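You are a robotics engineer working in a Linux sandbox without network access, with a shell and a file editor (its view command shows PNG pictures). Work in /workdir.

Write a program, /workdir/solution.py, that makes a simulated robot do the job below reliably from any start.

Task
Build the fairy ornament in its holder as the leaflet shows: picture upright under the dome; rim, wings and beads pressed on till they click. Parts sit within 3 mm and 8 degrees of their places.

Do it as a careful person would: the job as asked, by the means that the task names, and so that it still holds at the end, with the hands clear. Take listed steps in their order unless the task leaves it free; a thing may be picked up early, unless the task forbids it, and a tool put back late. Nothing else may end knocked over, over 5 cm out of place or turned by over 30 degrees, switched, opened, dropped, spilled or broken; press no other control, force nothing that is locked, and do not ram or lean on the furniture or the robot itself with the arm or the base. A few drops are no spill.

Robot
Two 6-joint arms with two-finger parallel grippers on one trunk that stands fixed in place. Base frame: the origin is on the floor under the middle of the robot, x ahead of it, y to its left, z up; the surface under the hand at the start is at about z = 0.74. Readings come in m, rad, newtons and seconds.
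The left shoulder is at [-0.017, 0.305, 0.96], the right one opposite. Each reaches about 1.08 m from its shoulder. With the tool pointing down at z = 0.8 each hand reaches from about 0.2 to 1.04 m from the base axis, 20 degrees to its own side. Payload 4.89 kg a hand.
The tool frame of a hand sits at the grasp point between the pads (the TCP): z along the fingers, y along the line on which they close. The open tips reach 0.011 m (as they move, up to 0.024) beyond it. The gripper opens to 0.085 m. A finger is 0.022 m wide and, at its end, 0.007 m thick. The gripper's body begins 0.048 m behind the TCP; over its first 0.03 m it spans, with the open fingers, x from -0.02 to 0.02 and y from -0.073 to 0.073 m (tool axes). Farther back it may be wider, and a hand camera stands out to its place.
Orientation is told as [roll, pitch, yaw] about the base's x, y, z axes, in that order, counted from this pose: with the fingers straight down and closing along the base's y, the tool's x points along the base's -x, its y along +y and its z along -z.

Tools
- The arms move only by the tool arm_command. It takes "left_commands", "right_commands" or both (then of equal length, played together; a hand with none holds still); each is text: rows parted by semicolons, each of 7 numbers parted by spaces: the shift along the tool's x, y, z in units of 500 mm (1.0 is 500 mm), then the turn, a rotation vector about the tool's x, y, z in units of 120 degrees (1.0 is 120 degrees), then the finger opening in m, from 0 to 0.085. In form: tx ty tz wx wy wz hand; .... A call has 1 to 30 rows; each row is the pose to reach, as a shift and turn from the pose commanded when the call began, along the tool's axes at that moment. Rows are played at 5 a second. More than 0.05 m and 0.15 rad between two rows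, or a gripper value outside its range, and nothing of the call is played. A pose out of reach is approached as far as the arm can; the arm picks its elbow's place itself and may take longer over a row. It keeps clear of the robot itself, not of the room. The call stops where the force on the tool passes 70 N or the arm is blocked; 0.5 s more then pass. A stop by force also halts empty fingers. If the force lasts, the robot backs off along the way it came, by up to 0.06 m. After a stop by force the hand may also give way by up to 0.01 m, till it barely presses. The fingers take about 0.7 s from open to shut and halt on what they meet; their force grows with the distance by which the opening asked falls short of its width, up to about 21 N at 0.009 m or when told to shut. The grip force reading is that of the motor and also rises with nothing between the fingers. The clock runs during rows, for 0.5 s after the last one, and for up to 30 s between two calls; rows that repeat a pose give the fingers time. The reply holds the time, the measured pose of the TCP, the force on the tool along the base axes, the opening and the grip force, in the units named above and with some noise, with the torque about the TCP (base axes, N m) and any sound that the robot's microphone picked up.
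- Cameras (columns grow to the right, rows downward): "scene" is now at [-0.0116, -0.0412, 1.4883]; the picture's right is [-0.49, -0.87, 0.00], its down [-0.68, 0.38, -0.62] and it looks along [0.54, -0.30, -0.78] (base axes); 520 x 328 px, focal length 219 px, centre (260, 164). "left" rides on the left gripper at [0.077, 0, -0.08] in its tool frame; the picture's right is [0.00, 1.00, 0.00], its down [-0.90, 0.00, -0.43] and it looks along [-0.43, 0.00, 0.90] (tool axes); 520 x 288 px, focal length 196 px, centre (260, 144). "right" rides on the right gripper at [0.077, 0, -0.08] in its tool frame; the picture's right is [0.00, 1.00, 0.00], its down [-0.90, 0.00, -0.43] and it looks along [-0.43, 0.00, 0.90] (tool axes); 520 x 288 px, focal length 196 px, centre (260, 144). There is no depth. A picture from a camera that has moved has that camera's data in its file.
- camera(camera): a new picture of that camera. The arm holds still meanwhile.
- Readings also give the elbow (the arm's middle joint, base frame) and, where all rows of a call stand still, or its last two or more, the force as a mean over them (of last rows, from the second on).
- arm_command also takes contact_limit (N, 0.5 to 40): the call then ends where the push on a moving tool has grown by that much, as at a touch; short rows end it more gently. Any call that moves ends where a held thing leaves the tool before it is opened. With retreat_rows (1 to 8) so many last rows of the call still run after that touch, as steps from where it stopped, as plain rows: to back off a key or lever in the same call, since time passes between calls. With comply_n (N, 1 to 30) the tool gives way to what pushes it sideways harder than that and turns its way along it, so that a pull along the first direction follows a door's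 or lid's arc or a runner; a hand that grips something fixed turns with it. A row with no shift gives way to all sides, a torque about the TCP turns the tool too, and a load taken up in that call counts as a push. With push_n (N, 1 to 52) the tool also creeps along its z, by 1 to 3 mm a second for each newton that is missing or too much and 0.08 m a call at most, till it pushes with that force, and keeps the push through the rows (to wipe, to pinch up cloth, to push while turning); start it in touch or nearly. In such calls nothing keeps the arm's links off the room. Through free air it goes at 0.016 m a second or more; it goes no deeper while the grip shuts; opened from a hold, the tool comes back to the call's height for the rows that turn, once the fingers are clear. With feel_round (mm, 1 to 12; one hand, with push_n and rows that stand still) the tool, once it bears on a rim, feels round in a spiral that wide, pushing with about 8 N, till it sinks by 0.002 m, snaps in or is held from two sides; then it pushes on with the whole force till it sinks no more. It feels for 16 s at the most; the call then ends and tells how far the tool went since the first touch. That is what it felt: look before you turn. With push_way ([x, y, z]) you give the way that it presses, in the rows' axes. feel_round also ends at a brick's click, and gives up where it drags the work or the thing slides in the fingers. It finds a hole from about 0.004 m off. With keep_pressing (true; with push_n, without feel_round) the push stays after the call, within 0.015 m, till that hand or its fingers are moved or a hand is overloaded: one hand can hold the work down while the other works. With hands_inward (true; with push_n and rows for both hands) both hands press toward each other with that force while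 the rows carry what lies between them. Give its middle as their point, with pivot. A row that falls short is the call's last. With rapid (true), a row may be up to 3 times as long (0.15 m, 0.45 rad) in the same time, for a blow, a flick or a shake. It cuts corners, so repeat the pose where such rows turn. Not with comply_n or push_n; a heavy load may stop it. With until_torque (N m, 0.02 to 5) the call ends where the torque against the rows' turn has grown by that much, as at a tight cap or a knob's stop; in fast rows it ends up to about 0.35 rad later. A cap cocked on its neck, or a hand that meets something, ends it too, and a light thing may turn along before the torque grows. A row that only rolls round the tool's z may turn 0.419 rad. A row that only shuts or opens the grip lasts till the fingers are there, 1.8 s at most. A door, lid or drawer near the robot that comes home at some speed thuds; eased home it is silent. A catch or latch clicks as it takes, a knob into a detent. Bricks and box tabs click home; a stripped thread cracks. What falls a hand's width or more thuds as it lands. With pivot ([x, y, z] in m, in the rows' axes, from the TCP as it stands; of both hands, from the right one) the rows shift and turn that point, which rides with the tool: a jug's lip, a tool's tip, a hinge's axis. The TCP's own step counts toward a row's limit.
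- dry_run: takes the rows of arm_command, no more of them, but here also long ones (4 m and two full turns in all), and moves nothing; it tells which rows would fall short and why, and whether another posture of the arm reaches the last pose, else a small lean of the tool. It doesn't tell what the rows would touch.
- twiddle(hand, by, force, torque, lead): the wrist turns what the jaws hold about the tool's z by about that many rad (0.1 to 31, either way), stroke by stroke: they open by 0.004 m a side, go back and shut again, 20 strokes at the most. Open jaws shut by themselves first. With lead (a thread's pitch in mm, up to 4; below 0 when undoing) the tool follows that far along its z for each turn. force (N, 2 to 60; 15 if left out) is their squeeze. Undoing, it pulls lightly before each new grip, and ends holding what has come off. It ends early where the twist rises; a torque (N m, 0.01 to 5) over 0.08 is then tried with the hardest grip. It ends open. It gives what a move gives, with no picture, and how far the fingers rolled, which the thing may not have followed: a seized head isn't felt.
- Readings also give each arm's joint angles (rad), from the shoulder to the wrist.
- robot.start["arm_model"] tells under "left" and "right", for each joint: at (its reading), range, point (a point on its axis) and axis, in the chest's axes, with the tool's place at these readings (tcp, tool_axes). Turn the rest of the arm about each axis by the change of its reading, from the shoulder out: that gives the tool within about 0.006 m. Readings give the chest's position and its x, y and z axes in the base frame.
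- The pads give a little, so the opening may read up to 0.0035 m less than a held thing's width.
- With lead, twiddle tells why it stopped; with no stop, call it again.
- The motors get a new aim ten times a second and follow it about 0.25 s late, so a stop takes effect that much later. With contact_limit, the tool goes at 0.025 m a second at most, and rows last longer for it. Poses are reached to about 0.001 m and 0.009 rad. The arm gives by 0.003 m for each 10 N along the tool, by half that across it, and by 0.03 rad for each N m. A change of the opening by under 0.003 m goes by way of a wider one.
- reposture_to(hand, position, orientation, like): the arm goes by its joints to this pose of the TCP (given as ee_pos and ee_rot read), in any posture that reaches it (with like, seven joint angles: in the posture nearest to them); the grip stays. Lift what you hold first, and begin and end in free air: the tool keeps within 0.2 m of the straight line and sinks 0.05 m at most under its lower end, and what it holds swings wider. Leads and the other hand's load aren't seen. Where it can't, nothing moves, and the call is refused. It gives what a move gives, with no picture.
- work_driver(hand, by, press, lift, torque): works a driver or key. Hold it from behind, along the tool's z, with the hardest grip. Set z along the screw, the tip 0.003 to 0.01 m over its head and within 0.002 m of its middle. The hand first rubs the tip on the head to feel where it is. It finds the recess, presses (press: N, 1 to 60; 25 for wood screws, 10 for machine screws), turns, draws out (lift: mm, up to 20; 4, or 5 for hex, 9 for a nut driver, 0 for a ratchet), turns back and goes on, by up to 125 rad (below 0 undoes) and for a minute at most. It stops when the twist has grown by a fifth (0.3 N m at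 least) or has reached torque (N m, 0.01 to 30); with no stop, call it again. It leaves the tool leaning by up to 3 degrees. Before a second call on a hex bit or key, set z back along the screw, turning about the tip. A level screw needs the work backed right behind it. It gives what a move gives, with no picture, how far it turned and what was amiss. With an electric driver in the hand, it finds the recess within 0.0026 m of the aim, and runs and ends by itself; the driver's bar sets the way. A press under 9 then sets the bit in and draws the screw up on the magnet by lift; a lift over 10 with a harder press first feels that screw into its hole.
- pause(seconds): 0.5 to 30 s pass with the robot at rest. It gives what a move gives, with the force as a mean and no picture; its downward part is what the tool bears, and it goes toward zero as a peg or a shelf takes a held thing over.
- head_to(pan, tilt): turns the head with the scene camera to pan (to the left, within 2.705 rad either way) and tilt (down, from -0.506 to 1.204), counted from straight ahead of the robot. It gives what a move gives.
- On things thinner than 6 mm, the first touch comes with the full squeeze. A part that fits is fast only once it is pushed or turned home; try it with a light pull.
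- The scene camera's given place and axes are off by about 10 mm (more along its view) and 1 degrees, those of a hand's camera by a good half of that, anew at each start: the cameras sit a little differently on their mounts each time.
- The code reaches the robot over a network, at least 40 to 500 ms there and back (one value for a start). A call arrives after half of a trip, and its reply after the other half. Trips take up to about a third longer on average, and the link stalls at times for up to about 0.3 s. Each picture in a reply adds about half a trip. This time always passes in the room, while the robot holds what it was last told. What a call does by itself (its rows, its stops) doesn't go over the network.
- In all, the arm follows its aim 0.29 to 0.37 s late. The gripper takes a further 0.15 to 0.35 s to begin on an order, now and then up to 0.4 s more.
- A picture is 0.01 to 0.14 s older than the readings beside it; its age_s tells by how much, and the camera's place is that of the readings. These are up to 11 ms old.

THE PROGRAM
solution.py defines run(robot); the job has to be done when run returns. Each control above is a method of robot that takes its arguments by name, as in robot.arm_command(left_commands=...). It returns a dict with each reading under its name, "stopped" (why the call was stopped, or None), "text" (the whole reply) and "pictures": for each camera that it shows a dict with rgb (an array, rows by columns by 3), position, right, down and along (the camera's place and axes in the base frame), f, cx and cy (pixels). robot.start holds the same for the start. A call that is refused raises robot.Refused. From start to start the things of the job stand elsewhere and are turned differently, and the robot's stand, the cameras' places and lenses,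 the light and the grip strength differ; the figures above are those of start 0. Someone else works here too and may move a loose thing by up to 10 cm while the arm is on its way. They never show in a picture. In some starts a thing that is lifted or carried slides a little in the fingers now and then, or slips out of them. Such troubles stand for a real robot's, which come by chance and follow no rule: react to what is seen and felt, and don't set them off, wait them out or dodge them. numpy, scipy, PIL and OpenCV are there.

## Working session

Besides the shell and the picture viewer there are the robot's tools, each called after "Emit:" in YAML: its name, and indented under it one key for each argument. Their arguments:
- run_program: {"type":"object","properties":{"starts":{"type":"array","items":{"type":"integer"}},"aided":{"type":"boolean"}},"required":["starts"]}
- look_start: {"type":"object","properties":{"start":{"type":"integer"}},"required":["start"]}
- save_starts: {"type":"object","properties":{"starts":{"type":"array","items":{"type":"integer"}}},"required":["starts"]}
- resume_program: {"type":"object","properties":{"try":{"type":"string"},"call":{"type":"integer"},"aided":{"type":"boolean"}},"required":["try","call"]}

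Start 0 reads:
t: 0.0
left_ee_pos: [0.5555, -0.0739, 1.0674]
left_ee_rot: [0.0, 0.0, 0.0]
left_wrist_force: [-0.2, -0.3, -0.7]
left_torque: [0.01, -0.01, -0.01]
left_gripper_width: 0.0853
left_grip_force: 0.0
left_joint angles: [0.59, 0.478, 0.0, 1.164, 1.642, 1.571, 0.59]
left_elbow: [0.2202, 0.3053, 1.3379]
right_ee_pos: [0.4407, -0.4527, 1.0109]
right_ee_rot: [0.0, 0.0, 0.0]
right_wrist_force: [-0.5, 0.6, 0.7]
right_torque: [-0.01, -0.02, -0.02]
right_gripper_width: 0.0849
right_grip_force: 0.1
right_joint angles: [-0.443, -0.278, 0.0, 2.149, 1.871, 1.571, -0.443]
right_elbow: [-0.0411, -0.3619, 1.3656]
chest position: [0.0002, -0.0, 0.9599]
chest axes: [[1.0, -0.0002, 0.0], [0.0002, 1.0, 0.0], [0.0, 0.0, 1.0]]
head pan, tilt: [-0.506, 0.899]
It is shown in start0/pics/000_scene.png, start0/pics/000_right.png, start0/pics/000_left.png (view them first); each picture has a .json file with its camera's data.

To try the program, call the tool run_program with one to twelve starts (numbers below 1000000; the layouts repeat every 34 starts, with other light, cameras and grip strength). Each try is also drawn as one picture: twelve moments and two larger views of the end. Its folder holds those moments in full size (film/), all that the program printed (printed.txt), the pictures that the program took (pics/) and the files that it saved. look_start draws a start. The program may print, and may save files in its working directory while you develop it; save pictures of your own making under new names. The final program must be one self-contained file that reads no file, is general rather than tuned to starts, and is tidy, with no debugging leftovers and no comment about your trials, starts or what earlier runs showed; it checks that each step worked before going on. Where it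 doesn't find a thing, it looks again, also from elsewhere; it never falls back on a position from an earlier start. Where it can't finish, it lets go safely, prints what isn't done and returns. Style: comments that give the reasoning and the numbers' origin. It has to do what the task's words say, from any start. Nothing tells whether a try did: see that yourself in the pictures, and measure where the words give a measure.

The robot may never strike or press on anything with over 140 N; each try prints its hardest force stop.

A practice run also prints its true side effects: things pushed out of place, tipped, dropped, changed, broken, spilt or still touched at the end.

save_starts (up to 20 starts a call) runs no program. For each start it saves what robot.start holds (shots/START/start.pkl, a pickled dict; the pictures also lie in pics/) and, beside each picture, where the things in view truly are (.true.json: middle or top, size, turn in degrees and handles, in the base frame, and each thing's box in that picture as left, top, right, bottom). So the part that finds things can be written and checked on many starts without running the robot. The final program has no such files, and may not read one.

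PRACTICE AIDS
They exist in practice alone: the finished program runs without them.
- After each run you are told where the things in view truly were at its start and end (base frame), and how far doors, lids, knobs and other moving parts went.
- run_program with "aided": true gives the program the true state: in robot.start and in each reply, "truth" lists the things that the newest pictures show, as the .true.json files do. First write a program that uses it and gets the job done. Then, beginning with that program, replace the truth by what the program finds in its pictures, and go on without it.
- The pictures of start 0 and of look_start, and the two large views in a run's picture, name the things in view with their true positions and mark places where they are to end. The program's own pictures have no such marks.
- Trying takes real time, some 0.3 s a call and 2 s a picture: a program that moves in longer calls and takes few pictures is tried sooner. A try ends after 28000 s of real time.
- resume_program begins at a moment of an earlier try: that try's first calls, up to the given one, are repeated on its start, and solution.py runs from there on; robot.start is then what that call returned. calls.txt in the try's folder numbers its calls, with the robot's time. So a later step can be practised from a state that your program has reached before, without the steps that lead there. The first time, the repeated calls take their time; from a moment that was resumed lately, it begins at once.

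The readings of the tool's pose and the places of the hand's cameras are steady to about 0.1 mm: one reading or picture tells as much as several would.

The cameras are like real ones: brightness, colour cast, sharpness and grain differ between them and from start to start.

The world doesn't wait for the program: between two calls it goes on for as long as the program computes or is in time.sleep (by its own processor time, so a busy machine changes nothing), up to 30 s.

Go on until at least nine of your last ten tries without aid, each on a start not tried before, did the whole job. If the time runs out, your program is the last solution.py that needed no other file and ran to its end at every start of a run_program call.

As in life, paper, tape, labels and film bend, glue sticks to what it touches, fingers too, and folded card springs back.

```bash
cd /workdir; ls -laR . | head -50; cat start0/pics/*.json; nproc; free -g
```

```text
.:
total 16
drwxr-xr-x  4 agent agent 4096 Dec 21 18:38 .
drwxr-xr-x 22 root  root  4096 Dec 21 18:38 ..
drwxr-xr-x  2 agent agent 4096 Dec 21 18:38 pics
drwxr-xr-x  3 agent agent 4096 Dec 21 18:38 start0

./pics:
total 8
drwxr-xr-x 2 agent agent 4096 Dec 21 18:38 .
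drwxr-xr-x 4 agent agent 4096 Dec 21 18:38 ..

./start0:
total 12
drwxr-xr-x 3 agent agent 4096 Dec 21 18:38 .
drwxr-xr-x 4 agent agent 4096 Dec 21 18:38 ..
drwxr-xr-x 2 agent agent 4096 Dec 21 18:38 pics

./start0/pics:
total 676
drwxr-xr-x 2 agent agent   4096 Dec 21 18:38 .
drwxr-xr-x 3 agent agent   4096 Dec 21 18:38 ..
-rw-r--r-- 1 agent agent    197 Jan  1  1970 000_left.json
-rw-r--r-- 1 agent agent 214546 Jan  1  1970 000_left.png
-rw-r--r-- 1 agent agent    195 Jan  1  1970 000_right.json
-rw-r--r-- 1 agent agent 198998 Jan  1  1970 000_right.png
-rw-r--r-- 1 agent agent    201 Jan  1  1970 000_scene.json
-rw-r--r-- 1 agent agent 253321 Jan  1  1970 000_scene.png
{"position": [0.4789, -0.0742, 1.1474], "right": [0.0005, 1.0, 0.0002], "down": [0.9026, -0.0005, 0.4306], "along": [0.4306, -0.0001, -0.9026], "f": 196.0, "cx": 260.0, "cy": 144.0, "age_s": 0.054}{"position": [0.3644, -0.4517, 1.0901], "right": [0.0008, 1.0, 0.0007], "down": [0.9025, -0.001, 0.4309], "along": [0.4309, 0.0003, -0.9025], "f": 196.0, "cx": 260.0, "cy": 144.0, "age_s": 0.028}{"position": [-0.0116, -0.0412, 1.4883], "right": [-0.4852, -0.8744, 0.0], "down": [-0.6841, 0.3796, -0.6228], "along": [0.5446, -0.3022, -0.7824], "f": 219.1, "cx": 260.0, "cy": 164.0, "age_s": 0.049}2
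               total        used        free      shared  buff/cache   available
Mem:               3           0           3           0           0           3
Swap:              0           0           0
```

View /workdir/start0/pics/000_scene.png

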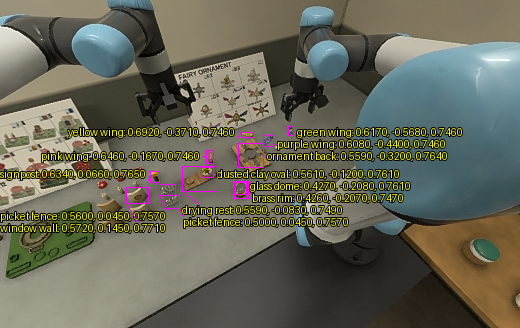

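View /workdir/start0/pics/000_right.png

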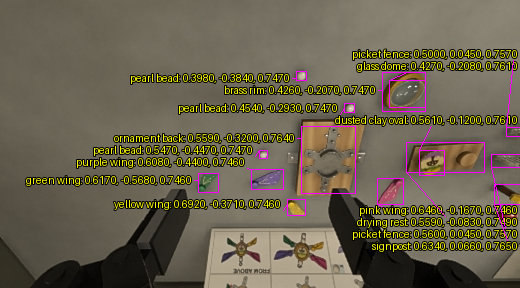

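View /workdir/start0/pics/000_left.png

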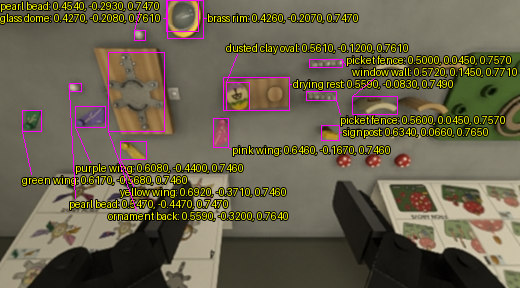

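Emit:
save_starts:
  starts: [0,1,2,3,4,5,6,7,8,9,10,11,12,13,14,15,16,17,18,19]

```text
shots/0: start.pkl, pics/000_scene.true.json, pics/000_right.true.json, pics/000_left.true.json
shots/1: start.pkl, pics/000_scene.true.json, pics/000_right.true.json, pics/000_left.true.json
shots/2: start.pkl, pics/000_scene.true.json, pics/000_right.true.json, pics/000_left.true.json
shots/3: start.pkl, pics/000_scene.true.json, pics/000_right.true.json, pics/000_left.true.json
shots/4: start.pkl, pics/000_scene.true.json, pics/000_right.true.json, pics/000_left.true.json
shots/5: start.pkl, pics/000_scene.true.json, pics/000_right.true.json, pics/000_left.true.json
shots/6: start.pkl, pics/000_scene.true.json, pics/000_right.true.json, pics/000_left.true.json
shots/7: start.pkl, pics/000_scene.true.json, pics/000_right.true.json, pics/000_left.true.json
shots/8: start.pkl, pics/000_scene.true.json, pics/000_right.true.json, pics/000_left.true.json
shots/9: start.pkl, pics/000_scene.true.json, pics/000_right.true.json, pics/000_left.true.json
shots/10: start.pkl, pics/000_scene.true.json, pics/000_right.true.json, pics/000_left.true.json
shots/11: start.pkl, pics/000_scene.true.json, pics/000_right.true.json, pics/000_left.true.json
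shots/12: start.pkl, pics/000_scene.true.json, pics/000_right.true.json, pics/000_left.true.json
shots/13: start.pkl, pics/000_scene.true.json, pics/000_right.true.json, pics/000_left.true.json
shots/14: start.pkl, pics/000_scene.true.json, pics/000_right.true.json, pics/000_left.true.json
shots/15: start.pkl, pics/000_scene.true.json, pics/000_right.true.json, pics/000_left.true.json
shots/16: start.pkl, pics/000_scene.true.json, pics/000_right.true.json, pics/000_left.true.json
shots/17: start.pkl, pics/000_scene.true.json, pics/000_right.true.json, pics/000_left.true.json
shots/18: start.pkl, pics/000_scene.true.json, pics/000_right.true.json, pics/000_left.true.json
shots/19: start.pkl, pics/000_scene.true.json, pics/000_right.true.json, pics/000_left.true.json
```

Emit:
save_starts:
  starts: [20,21,22,23,24,25,26,27,28,29,30,31,32,33]

```text
shots/20: start.pkl, pics/000_scene.true.json, pics/000_right.true.json, pics/000_left.true.json
shots/21: start.pkl, pics/000_scene.true.json, pics/000_right.true.json, pics/000_left.true.json
shots/22: start.pkl, pics/000_scene.true.json, pics/000_right.true.json, pics/000_left.true.json
shots/23: start.pkl, pics/000_scene.true.json, pics/000_right.true.json, pics/000_left.true.json
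shots/24: start.pkl, pics/000_scene.true.json, pics/000_right.true.json, pics/000_left.true.json
shots/25: start.pkl, pics/000_scene.true.json, pics/000_right.true.json, pics/000_left.true.json
shots/26: start.pkl, pics/000_scene.true.json, pics/000_right.true.json, pics/000_left.true.json
shots/27: start.pkl, pics/000_scene.true.json, pics/000_right.true.json, pics/000_left.true.json
shots/28: start.pkl, pics/000_scene.true.json, pics/000_right.true.json, pics/000_left.true.json
shots/29: start.pkl, pics/000_scene.true.json, pics/000_right.true.json, pics/000_left.true.json
shots/30: start.pkl, pics/000_scene.true.json, pics/000_right.true.json, pics/000_left.true.json
shots/31: start.pkl, pics/000_scene.true.json, pics/000_right.true.json, pics/000_left.true.json
shots/32: start.pkl, pics/000_scene.true.json, pics/000_right.true.json, pics/000_left.true.json
shots/33: start.pkl, pics/000_scene.true.json, pics/000_right.true.json, pics/000_left.true.json
```

```bash
cd /workdir; ls -R shots/0; for c in scene right left; do echo; echo $c; cat shots/0/pics/000_$c.true.json; done; python3 -c "
import pickle
d=pickle.load(open('shots/0/start.pkl','rb'))
for k,v in d.items():
    if k=='pictures':
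        for c,p in v.items(): print(c,{a:(b.shape if hasattr(b,'shape') and a=='rgb' else b) for a,b in p.items()})
    else: print(k,repr(v))
"; python3 -V; python3 -c "import cv2,scipy,numpy;print(cv2.__version__,scipy.__version__,numpy.__version__)"; pip list 2>/dev/null
```

```text
shots/0:
pics
start.pkl

shots/0/pics:
000_left.json
000_left.png
000_left.true.json
000_right.json
000_right.png
000_right.true.json
000_scene.json
000_scene.png
000_scene.true.json

scene
{"time_s": 0.0, "things": [{"name": "dusted clay oval", "centre": [0.561, -0.12, 0.761], "size": [0.042, 0.054, 0.006], "yaw": -75.0, "tilt": 0, "foot_top_z": [0.758, 0.764], "box": [201, 167, 213, 177]}, {"name": "glass dome", "centre": [0.427, -0.208, 0.761], "size": [0.042, 0.054, 0.012], "yaw": -159.0, "tilt": 0, "foot_top_z": [0.755, 0.767], "box": [235, 182, 246, 194]}, {"name": "brass rim", "centre": [0.426, -0.207, 0.747], "size": [0.055, 0.067, 0.015], "yaw": 57.0, "tilt": 0, "foot_top_z": [0.74, 0.755], "box": [234, 181, 248, 198]}, {"name": "purple wing", "centre": [0.608, -0.44, 0.746], "size": [0.063, 0.049, 0.012], "yaw": 84.0, "tilt": 0, "foot_top_z": [0.74, 0.752], "box": [263, 135, 273, 146]}, {"name": "pink wing", "centre": [0.646, -0.167, 0.746], "size": [0.063, 0.049, 0.012], "yaw": -166.0, "tilt": 0, "foot_top_z": [0.74, 0.752], "box": [206, 150, 213, 163]}, {"name": "green wing", "centre": [0.617, -0.568, 0.746], "size": [0.046, 0.041, 0.012], "yaw": 174.0, "tilt": 0, "foot_top_z": [0.74, 0.752], "box": [288, 126, 293, 135]}, {"name": "yellow wing", "centre": [0.692, -0.371, 0.746], "size": [0.046, 0.041, 0.012], "yaw": -178.0, "tilt": 0, "foot_top_z": [0.74, 0.752], "box": [241, 132, 253, 137]}, {"name": "pearl bead", "centre": [0.454, -0.293, 0.747], "size": [0.016, 0.016, 0.014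], "yaw": -161.0, "tilt": 0, "foot_top_z": [0.74, 0.755]}, {"name": "pearl bead", "centre": [0.547, -0.447, 0.747], "size": [0.016, 0.016, 0.014], "yaw": -153.0, "tilt": 0, "foot_top_z": [0.74, 0.755]}, {"name": "pearl bead", "centre": [0.398, -0.384, 0.747], "size": [0.016, 0.016, 0.014], "yaw": -72.0, "tilt": 0, "foot_top_z": [0.74, 0.755]}, {"name": "ornament back", "centre": [0.559, -0.32, 0.764], "size": [0.101, 0.151, 0.013], "yaw": -90.0, "tilt": 0, "foot_top_z": [0.758, 0.771], "box": [238, 143, 263, 167]}, {"name": "drying rest", "centre": [0.559, -0.083, 0.749], "size": [0.13, 0.06, 0.018], "yaw": -87.0, "tilt": 0, "foot_top_z": [0.74, 0.758], "box": [182, 166, 217, 191]}, {"name": "picket fence", "centre": [0.56, 0.045, 0.757], "size": [0.052, 0.01, 0.035], "yaw": -94.0, "tilt": 0, "foot_top_z": [0.74, 0.775], "box": [159, 184, 175, 195]}, {"name": "signpost", "centre": [0.634, 0.066, 0.765], "size": [0.032, 0.012, 0.05], "yaw": -100.0, "tilt": 0, "foot_top_z": [0.74, 0.79], "box": [150, 171, 159, 182]}, {"name": "picket fence", "centre": [0.5, 0.045, 0.757], "size": [0.052, 0.01, 0.035], "yaw": -85.0, "tilt": 0, "foot_top_z": [0.74, 0.775], "box": [163, 195, 179, 208]}, {"name": "window wall", "centre": [0.572, 0.145, 0.771], "size": [0.057, 0.018, 0.062], "yaw": -84.0, "tilt": 0, "foot_top_z": [0.74, 0.802], "box": [126, 187, 148, 203]}]}
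right
{"time_s": 0.0, "things": [{"name": "dusted clay oval", "centre": [0.561, -0.12, 0.761], "size": [0.042, 0.054, 0.006], "yaw": -75.0, "tilt": 0, "foot_top_z": [0.758, 0.764], "box": [419, 150, 444, 175]}, {"name": "glass dome", "centre": [0.427, -0.208, 0.761], "size": [0.042, 0.054, 0.012], "yaw": -159.0, "tilt": 0, "foot_top_z": [0.755, 0.767], "box": [389, 80, 425, 107]}, {"name": "brass rim", "centre": [0.426, -0.207, 0.747], "size": [0.055, 0.067, 0.015], "yaw": 57.0, "tilt": 0, "foot_top_z": [0.74, 0.755], "box": [382, 72, 425, 111]}, {"name": "purple wing", "centre": [0.608, -0.44, 0.746], "size": [0.063, 0.049, 0.012], "yaw": 84.0, "tilt": 0, "foot_top_z": [0.74, 0.752], "box": [251, 169, 283, 189]}, {"name": "pink wing", "centre": [0.646, -0.167, 0.746], "size": [0.063, 0.049, 0.012], "yaw": -166.0, "tilt": 0, "foot_top_z": [0.74, 0.752], "box": [377, 178, 403, 204]}, {"name": "green wing", "centre": [0.617, -0.568, 0.746], "size": [0.046, 0.041, 0.012], "yaw": 174.0, "tilt": 0, "foot_top_z": [0.74, 0.752], "box": [198, 173, 218, 192]}, {"name": "yellow wing", "centre": [0.692, -0.371, 0.746], "size": [0.046, 0.041, 0.012], "yaw": -178.0, "tilt": 0, "foot_top_z": [0.74, 0.752], "box": [287, 199, 305, 215]}, {"name": "pearl bead", "centre": [0.454, -0.293, 0.747], "size": [0.016, 0.016, 0.014], "yaw": -161.0, "tilt": 0, "foot_top_z": [0.74, 0.755], "box": [344, 103, 354, 112]}, {"name": "pearl bead", "centre": [0.547, -0.447, 0.747], "size": [0.016, 0.016, 0.014], "yaw": -153.0, "tilt": 0, "foot_top_z": [0.74, 0.755], "box": [259, 150, 267, 158]}, {"name": "pearl bead", "centre": [0.398, -0.384, 0.747], "size": [0.016, 0.016, 0.014], "yaw": -72.0, "tilt": 0, "foot_top_z": [0.74, 0.755], "box": [296, 71, 306, 80]}, {"name": "ornament back", "centre": [0.559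, -0.32, 0.764], "size": [0.101, 0.151, 0.013], "yaw": -90.0, "tilt": 0, "foot_top_z": [0.758, 0.771], "box": [301, 126, 355, 193]}, {"name": "drying rest", "centre": [0.559, -0.083, 0.749], "size": [0.13, 0.06, 0.018], "yaw": -87.0, "tilt": 0, "foot_top_z": [0.74, 0.758], "box": [406, 142, 484, 172]}, {"name": "picket fence", "centre": [0.56, 0.045, 0.757], "size": [0.052, 0.01, 0.035], "yaw": -94.0, "tilt": 0, "foot_top_z": [0.74, 0.775], "box": [491, 154, 520, 167]}, {"name": "signpost", "centre": [0.634, 0.066, 0.765], "size": [0.032, 0.012, 0.05], "yaw": -100.0, "tilt": 0, "foot_top_z": [0.74, 0.79], "box": [494, 184, 520, 204]}, {"name": "picket fence", "centre": [0.5, 0.045, 0.757], "size": [0.052, 0.01, 0.035], "yaw": -85.0, "tilt": 0, "foot_top_z": [0.74, 0.775], "box": [506, 127, 520, 136]}, {"name": "window wall", "centre": [0.572, 0.145, 0.771], "size": [0.057, 0.018, 0.062], "yaw": -84.0, "tilt": 0, "foot_top_z": [0.74, 0.802]}]}
left
{"time_s": 0.0, "things": [{"name": "dusted clay oval", "centre": [0.561, -0.12, 0.761], "size": [0.042, 0.054, 0.006], "yaw": -75.0, "tilt": 0, "foot_top_z": [0.758, 0.764], "box": [226, 82, 249, 110]}, {"name": "glass dome", "centre": [0.427, -0.208, 0.761], "size": [0.042, 0.054, 0.012], "yaw": -159.0, "tilt": 0, "foot_top_z": [0.755, 0.767], "box": [166, 0, 198, 31]}, {"name": "brass rim", "centre": [0.426, -0.207, 0.747], "size": [0.055, 0.067, 0.015], "yaw": 57.0, "tilt": 0, "foot_top_z": [0.74, 0.755], "box": [167, 0, 203, 38]}, {"name": "purple wing", "centre": [0.608, -0.44, 0.746], "size": [0.063, 0.049, 0.012], "yaw": 84.0, "tilt": 0, "foot_top_z": [0.74, 0.752], "box": [75, 106, 105, 127]}, {"name": "pink wing", "centre": [0.646, -0.167, 0.746], "size": [0.063, 0.049, 0.012], "yaw": -166.0, "tilt": 0, "foot_top_z":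 [0.74, 0.752], "box": [213, 118, 228, 147]}, {"name": "green wing", "centre": [0.617, -0.568, 0.746], "size": [0.046, 0.041, 0.012], "yaw": 174.0, "tilt": 0, "foot_top_z": [0.74, 0.752], "box": [22, 110, 41, 131]}, {"name": "yellow wing", "centre": [0.692, -0.371, 0.746], "size": [0.046, 0.041, 0.012], "yaw": -178.0, "tilt": 0, "foot_top_z": [0.74, 0.752], "box": [120, 141, 146, 159]}, {"name": "pearl bead", "centre": [0.454, -0.293, 0.747], "size": [0.016, 0.016, 0.014], "yaw": -161.0, "tilt": 0, "foot_top_z": [0.74, 0.755], "box": [134, 30, 145, 40]}, {"name": "pearl bead", "centre": [0.547, -0.447, 0.747], "size": [0.016, 0.016, 0.014], "yaw": -153.0, "tilt": 0, "foot_top_z": [0.74, 0.755], "box": [69, 83, 81, 91]}, {"name": "pearl bead", "centre": [0.398, -0.384, 0.747], "size": [0.016, 0.016, 0.014], "yaw": -72.0, "tilt": 0, "foot_top_z": [0.74, 0.755]}, {"name": "ornament back", "centre": [0.559, -0.32, 0.764], "size": [0.101, 0.151, 0.013], "yaw": -90.0, "tilt": 0, "foot_top_z": [0.758, 0.771], "box": [108, 52, 164, 131]}, {"name": "drying rest", "centre": [0.559, -0.083, 0.749], "size": [0.13, 0.06, 0.018], "yaw": -87.0, "tilt": 0, "foot_top_z": [0.74, 0.758], "box": [223, 77, 289, 110]}, {"name": "picket fence", "centre": [0.56, 0.045, 0.757], "size": [0.052, 0.01, 0.035], "yaw": -94.0, "tilt": 0, "foot_top_z": [0.74, 0.775], "box": [306, 91, 336, 100]}, {"name": "signpost", "centre": [0.634, 0.066, 0.765], "size": [0.032, 0.012, 0.05], "yaw": -100.0, "tilt": 0, "foot_top_z": [0.74, 0.79], "box": [321, 125, 339, 140]}, {"name": "picket fence", "centre": [0.5, 0.045, 0.757], "size": [0.052, 0.01, 0.035], "yaw": -85.0, "tilt": 0, "foot_top_z": [0.74, 0.775], "box": [309, 59, 342, 67]}, {"name": "window wall", "centre": [0.572, 0.145, 0.771], "size": [0.057, 0.018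, 0.062], "yaw": -84.0, "tilt": 0, "foot_top_z": [0.74, 0.802], "box": [352, 96, 397, 114]}]}stopped None
text 't: 0.0\nleft_ee_pos: [0.5555, -0.0739, 1.0674]\nleft_ee_rot: [0.0, 0.0, 0.0]\nleft_wrist_force: [-0.2, -0.3, -0.7]\nleft_torque: [0.01, -0.01, -0.01]\nleft_gripper_width: 0.0853\nleft_grip_force: 0.0\nleft_joint angles: [0.59, 0.478, 0.0, 1.164, 1.642, 1.571, 0.59]\nleft_elbow: [0.2202, 0.3053, 1.3379]\nright_ee_pos: [0.4407, -0.4527, 1.0109]\nright_ee_rot: [0.0, 0.0, 0.0]\nright_wrist_force: [-0.5, 0.6, 0.7]\nright_torque: [-0.01, -0.02, -0.02]\nright_gripper_width: 0.0849\nright_grip_force: 0.1\nright_joint angles: [-0.443, -0.278, 0.0, 2.149, 1.871, 1.571, -0.443]\nright_elbow: [-0.0411, -0.3619, 1.3656]\nchest position: [0.0002, -0.0, 0.9599]\nchest axes: [[1.0, -0.0002, 0.0], [0.0002, 1.0, 0.0], [0.0, 0.0, 1.0]]\nhead pan, tilt: [-0.506, 0.899]'
t 0.0
left_ee_pos [0.5555, -0.0739, 1.0674]
left_ee_rot [0.0, 0.0, 0.0]
left_wrist_force [-0.2, -0.3, -0.7]
left_torque [0.01, -0.01, -0.01]
left_gripper_width 0.0853
left_grip_force 0.0
left_joint angles [0.59, 0.478, 0.0, 1.164, 1.642, 1.571, 0.59]
left_elbow [0.2202, 0.3053, 1.3379]
right_ee_pos [0.4407, -0.4527, 1.0109]
right_ee_rot [0.0, 0.0, 0.0]
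right_wrist_force [-0.5, 0.6, 0.7]
right_torque [-0.01, -0.02, -0.02]
right_gripper_width 0.0849
right_grip_force 0.1
right_joint angles [-0.443, -0.278, 0.0, 2.149, 1.871, 1.571, -0.443]
right_elbow [-0.0411, -0.3619, 1.3656]
chest position [0.0002, -0.0, 0.9599]
chest axes [[1.0, -0.0002, 0.0], [0.0002, 1.0, 0.0], [0.0, 0.0, 1.0]]
head pan, tilt [-0.506, 0.899]
scene {'position': array([-0.0116, -0.0412,  1.4883]), 'right': array([-0.4852, -0.8744,  0.    ]), 'down': array([-0.6841,  0.3796, -0.6228]), 'along': array([ 0.5446, -0.3022, -0.7824]), 'f': 219.1, 'cx': 260.0, 'cy': 164.0, 'age_s': 0.049, 'rgb': (328, 520, 3)}
right {'position': array([ 0.3644, -0.4517,  1.0901]), 'right': array([8.e-04, 1.e+00, 7.e-04]), 'down': array([ 0.9025, -0.001 ,  0.4309]), 'along': array([ 4.309e-01,  3.000e-04, -9.025e-01]), 'f': 196.0, 'cx': 260.0, 'cy': 144.0, 'age_s': 0.028, 'rgb': (288, 520, 3)}
left {'position': array([ 0.4789, -0.0742,  1.1474]), 'right': array([5.e-04, 1.e+00, 2.e-04]), 'down': array([ 9.026e-01, -5.000e-04,  4.306e-01]), 'along': array([ 4.306e-01, -1.000e-04, -9.026e-01]), 'f': 196.0, 'cx': 260.0, 'cy': 144.0, 'age_s': 0.054, 'rgb': (288, 520, 3)}
arm_model {'left': {'at': [0.59062, 0.47839, 0.0, 1.16361, 1.64201, 1.5708, 0.59044], 'range': [[-2.96706, 2.96706], [-1.65806, 1.95477], [0.0, 0.0], [0.03491, 2.86234], [-1.15192, 4.76475], [-2.96706, 2.96706], [-3.05433, 3.05433]], 'point': [[0.06, 0.42, 0.0], [-0.0168, 0.3054, 0.0], [-0.0168, 0.3054, 0.0], [0.2186, 0.3052, 0.3773], [0.5434, 0.0875, 0.3494], [0.4727, -0.018, 0.3494], [0.5557, -0.0737, 0.2494]], 'axis': [[0.0, 0.0, -1.0], [0.5569, 0.8306, 0.0], [0.0, 0.0, 0.0], [0.5569, 0.8306, 0.0], [-0.5569, -0.8306, 0.0], [0.8306, -0.5569, 0.0], [0.0001, 0.0, 1.0]], 'slides': [False, False, False, False, False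, False, False], 'tcp': [0.5557, -0.0737, 0.1074], 'tool_axes': [[-1.0, 0.0002, 0.0001], [0.0002, 1.0, 0.0], [-0.0001, 0.0, -1.0]]}, 'right': {'at': [-0.44366, -0.27838, 0.0, 2.1485, 1.87064, 1.57045, -0.44331], 'range': [[-2.96706, 2.96706], [-1.65806, 1.95477], [0.0, 0.0], [0.03491, 2.86234], [-1.15192, 4.76475], [-2.96706, 2.96706], [-3.05433, 3.05433]], 'point': [[0.06, -0.42, 0.0], [0.1193, -0.2954, 0.0], [0.1193, -0.2954, 0.0], [-0.0424, -0.3636, 0.4086], [0.2958, -0.5244, 0.293], [0.3504, -0.4097, 0.293], [0.4407, -0.4526, 0.1931]], 'axis': [[0.0, 0.0, 1.0], [0.4293, 0.9031, 0.0], [0.0, 0.0, 0.0], [0.4293, 0.9031, 0.0], [-0.4293, -0.9031, 0.0], [-0.9031, 0.4293, -0.0004], [0.0005, 0.0002, -1.0]], 'slides': [False, False, False, False, False, False, False], 'tcp': [0.4408, -0.4525, 0.051], 'tool_axes': [[-1.0, 0.0005, -0.0005], [0.0004, 1.0, 0.0002], [0.0005, 0.0002, -1.0]]}}
Python 3.13.15
4.12.0 1.16.1 2.3.5
```

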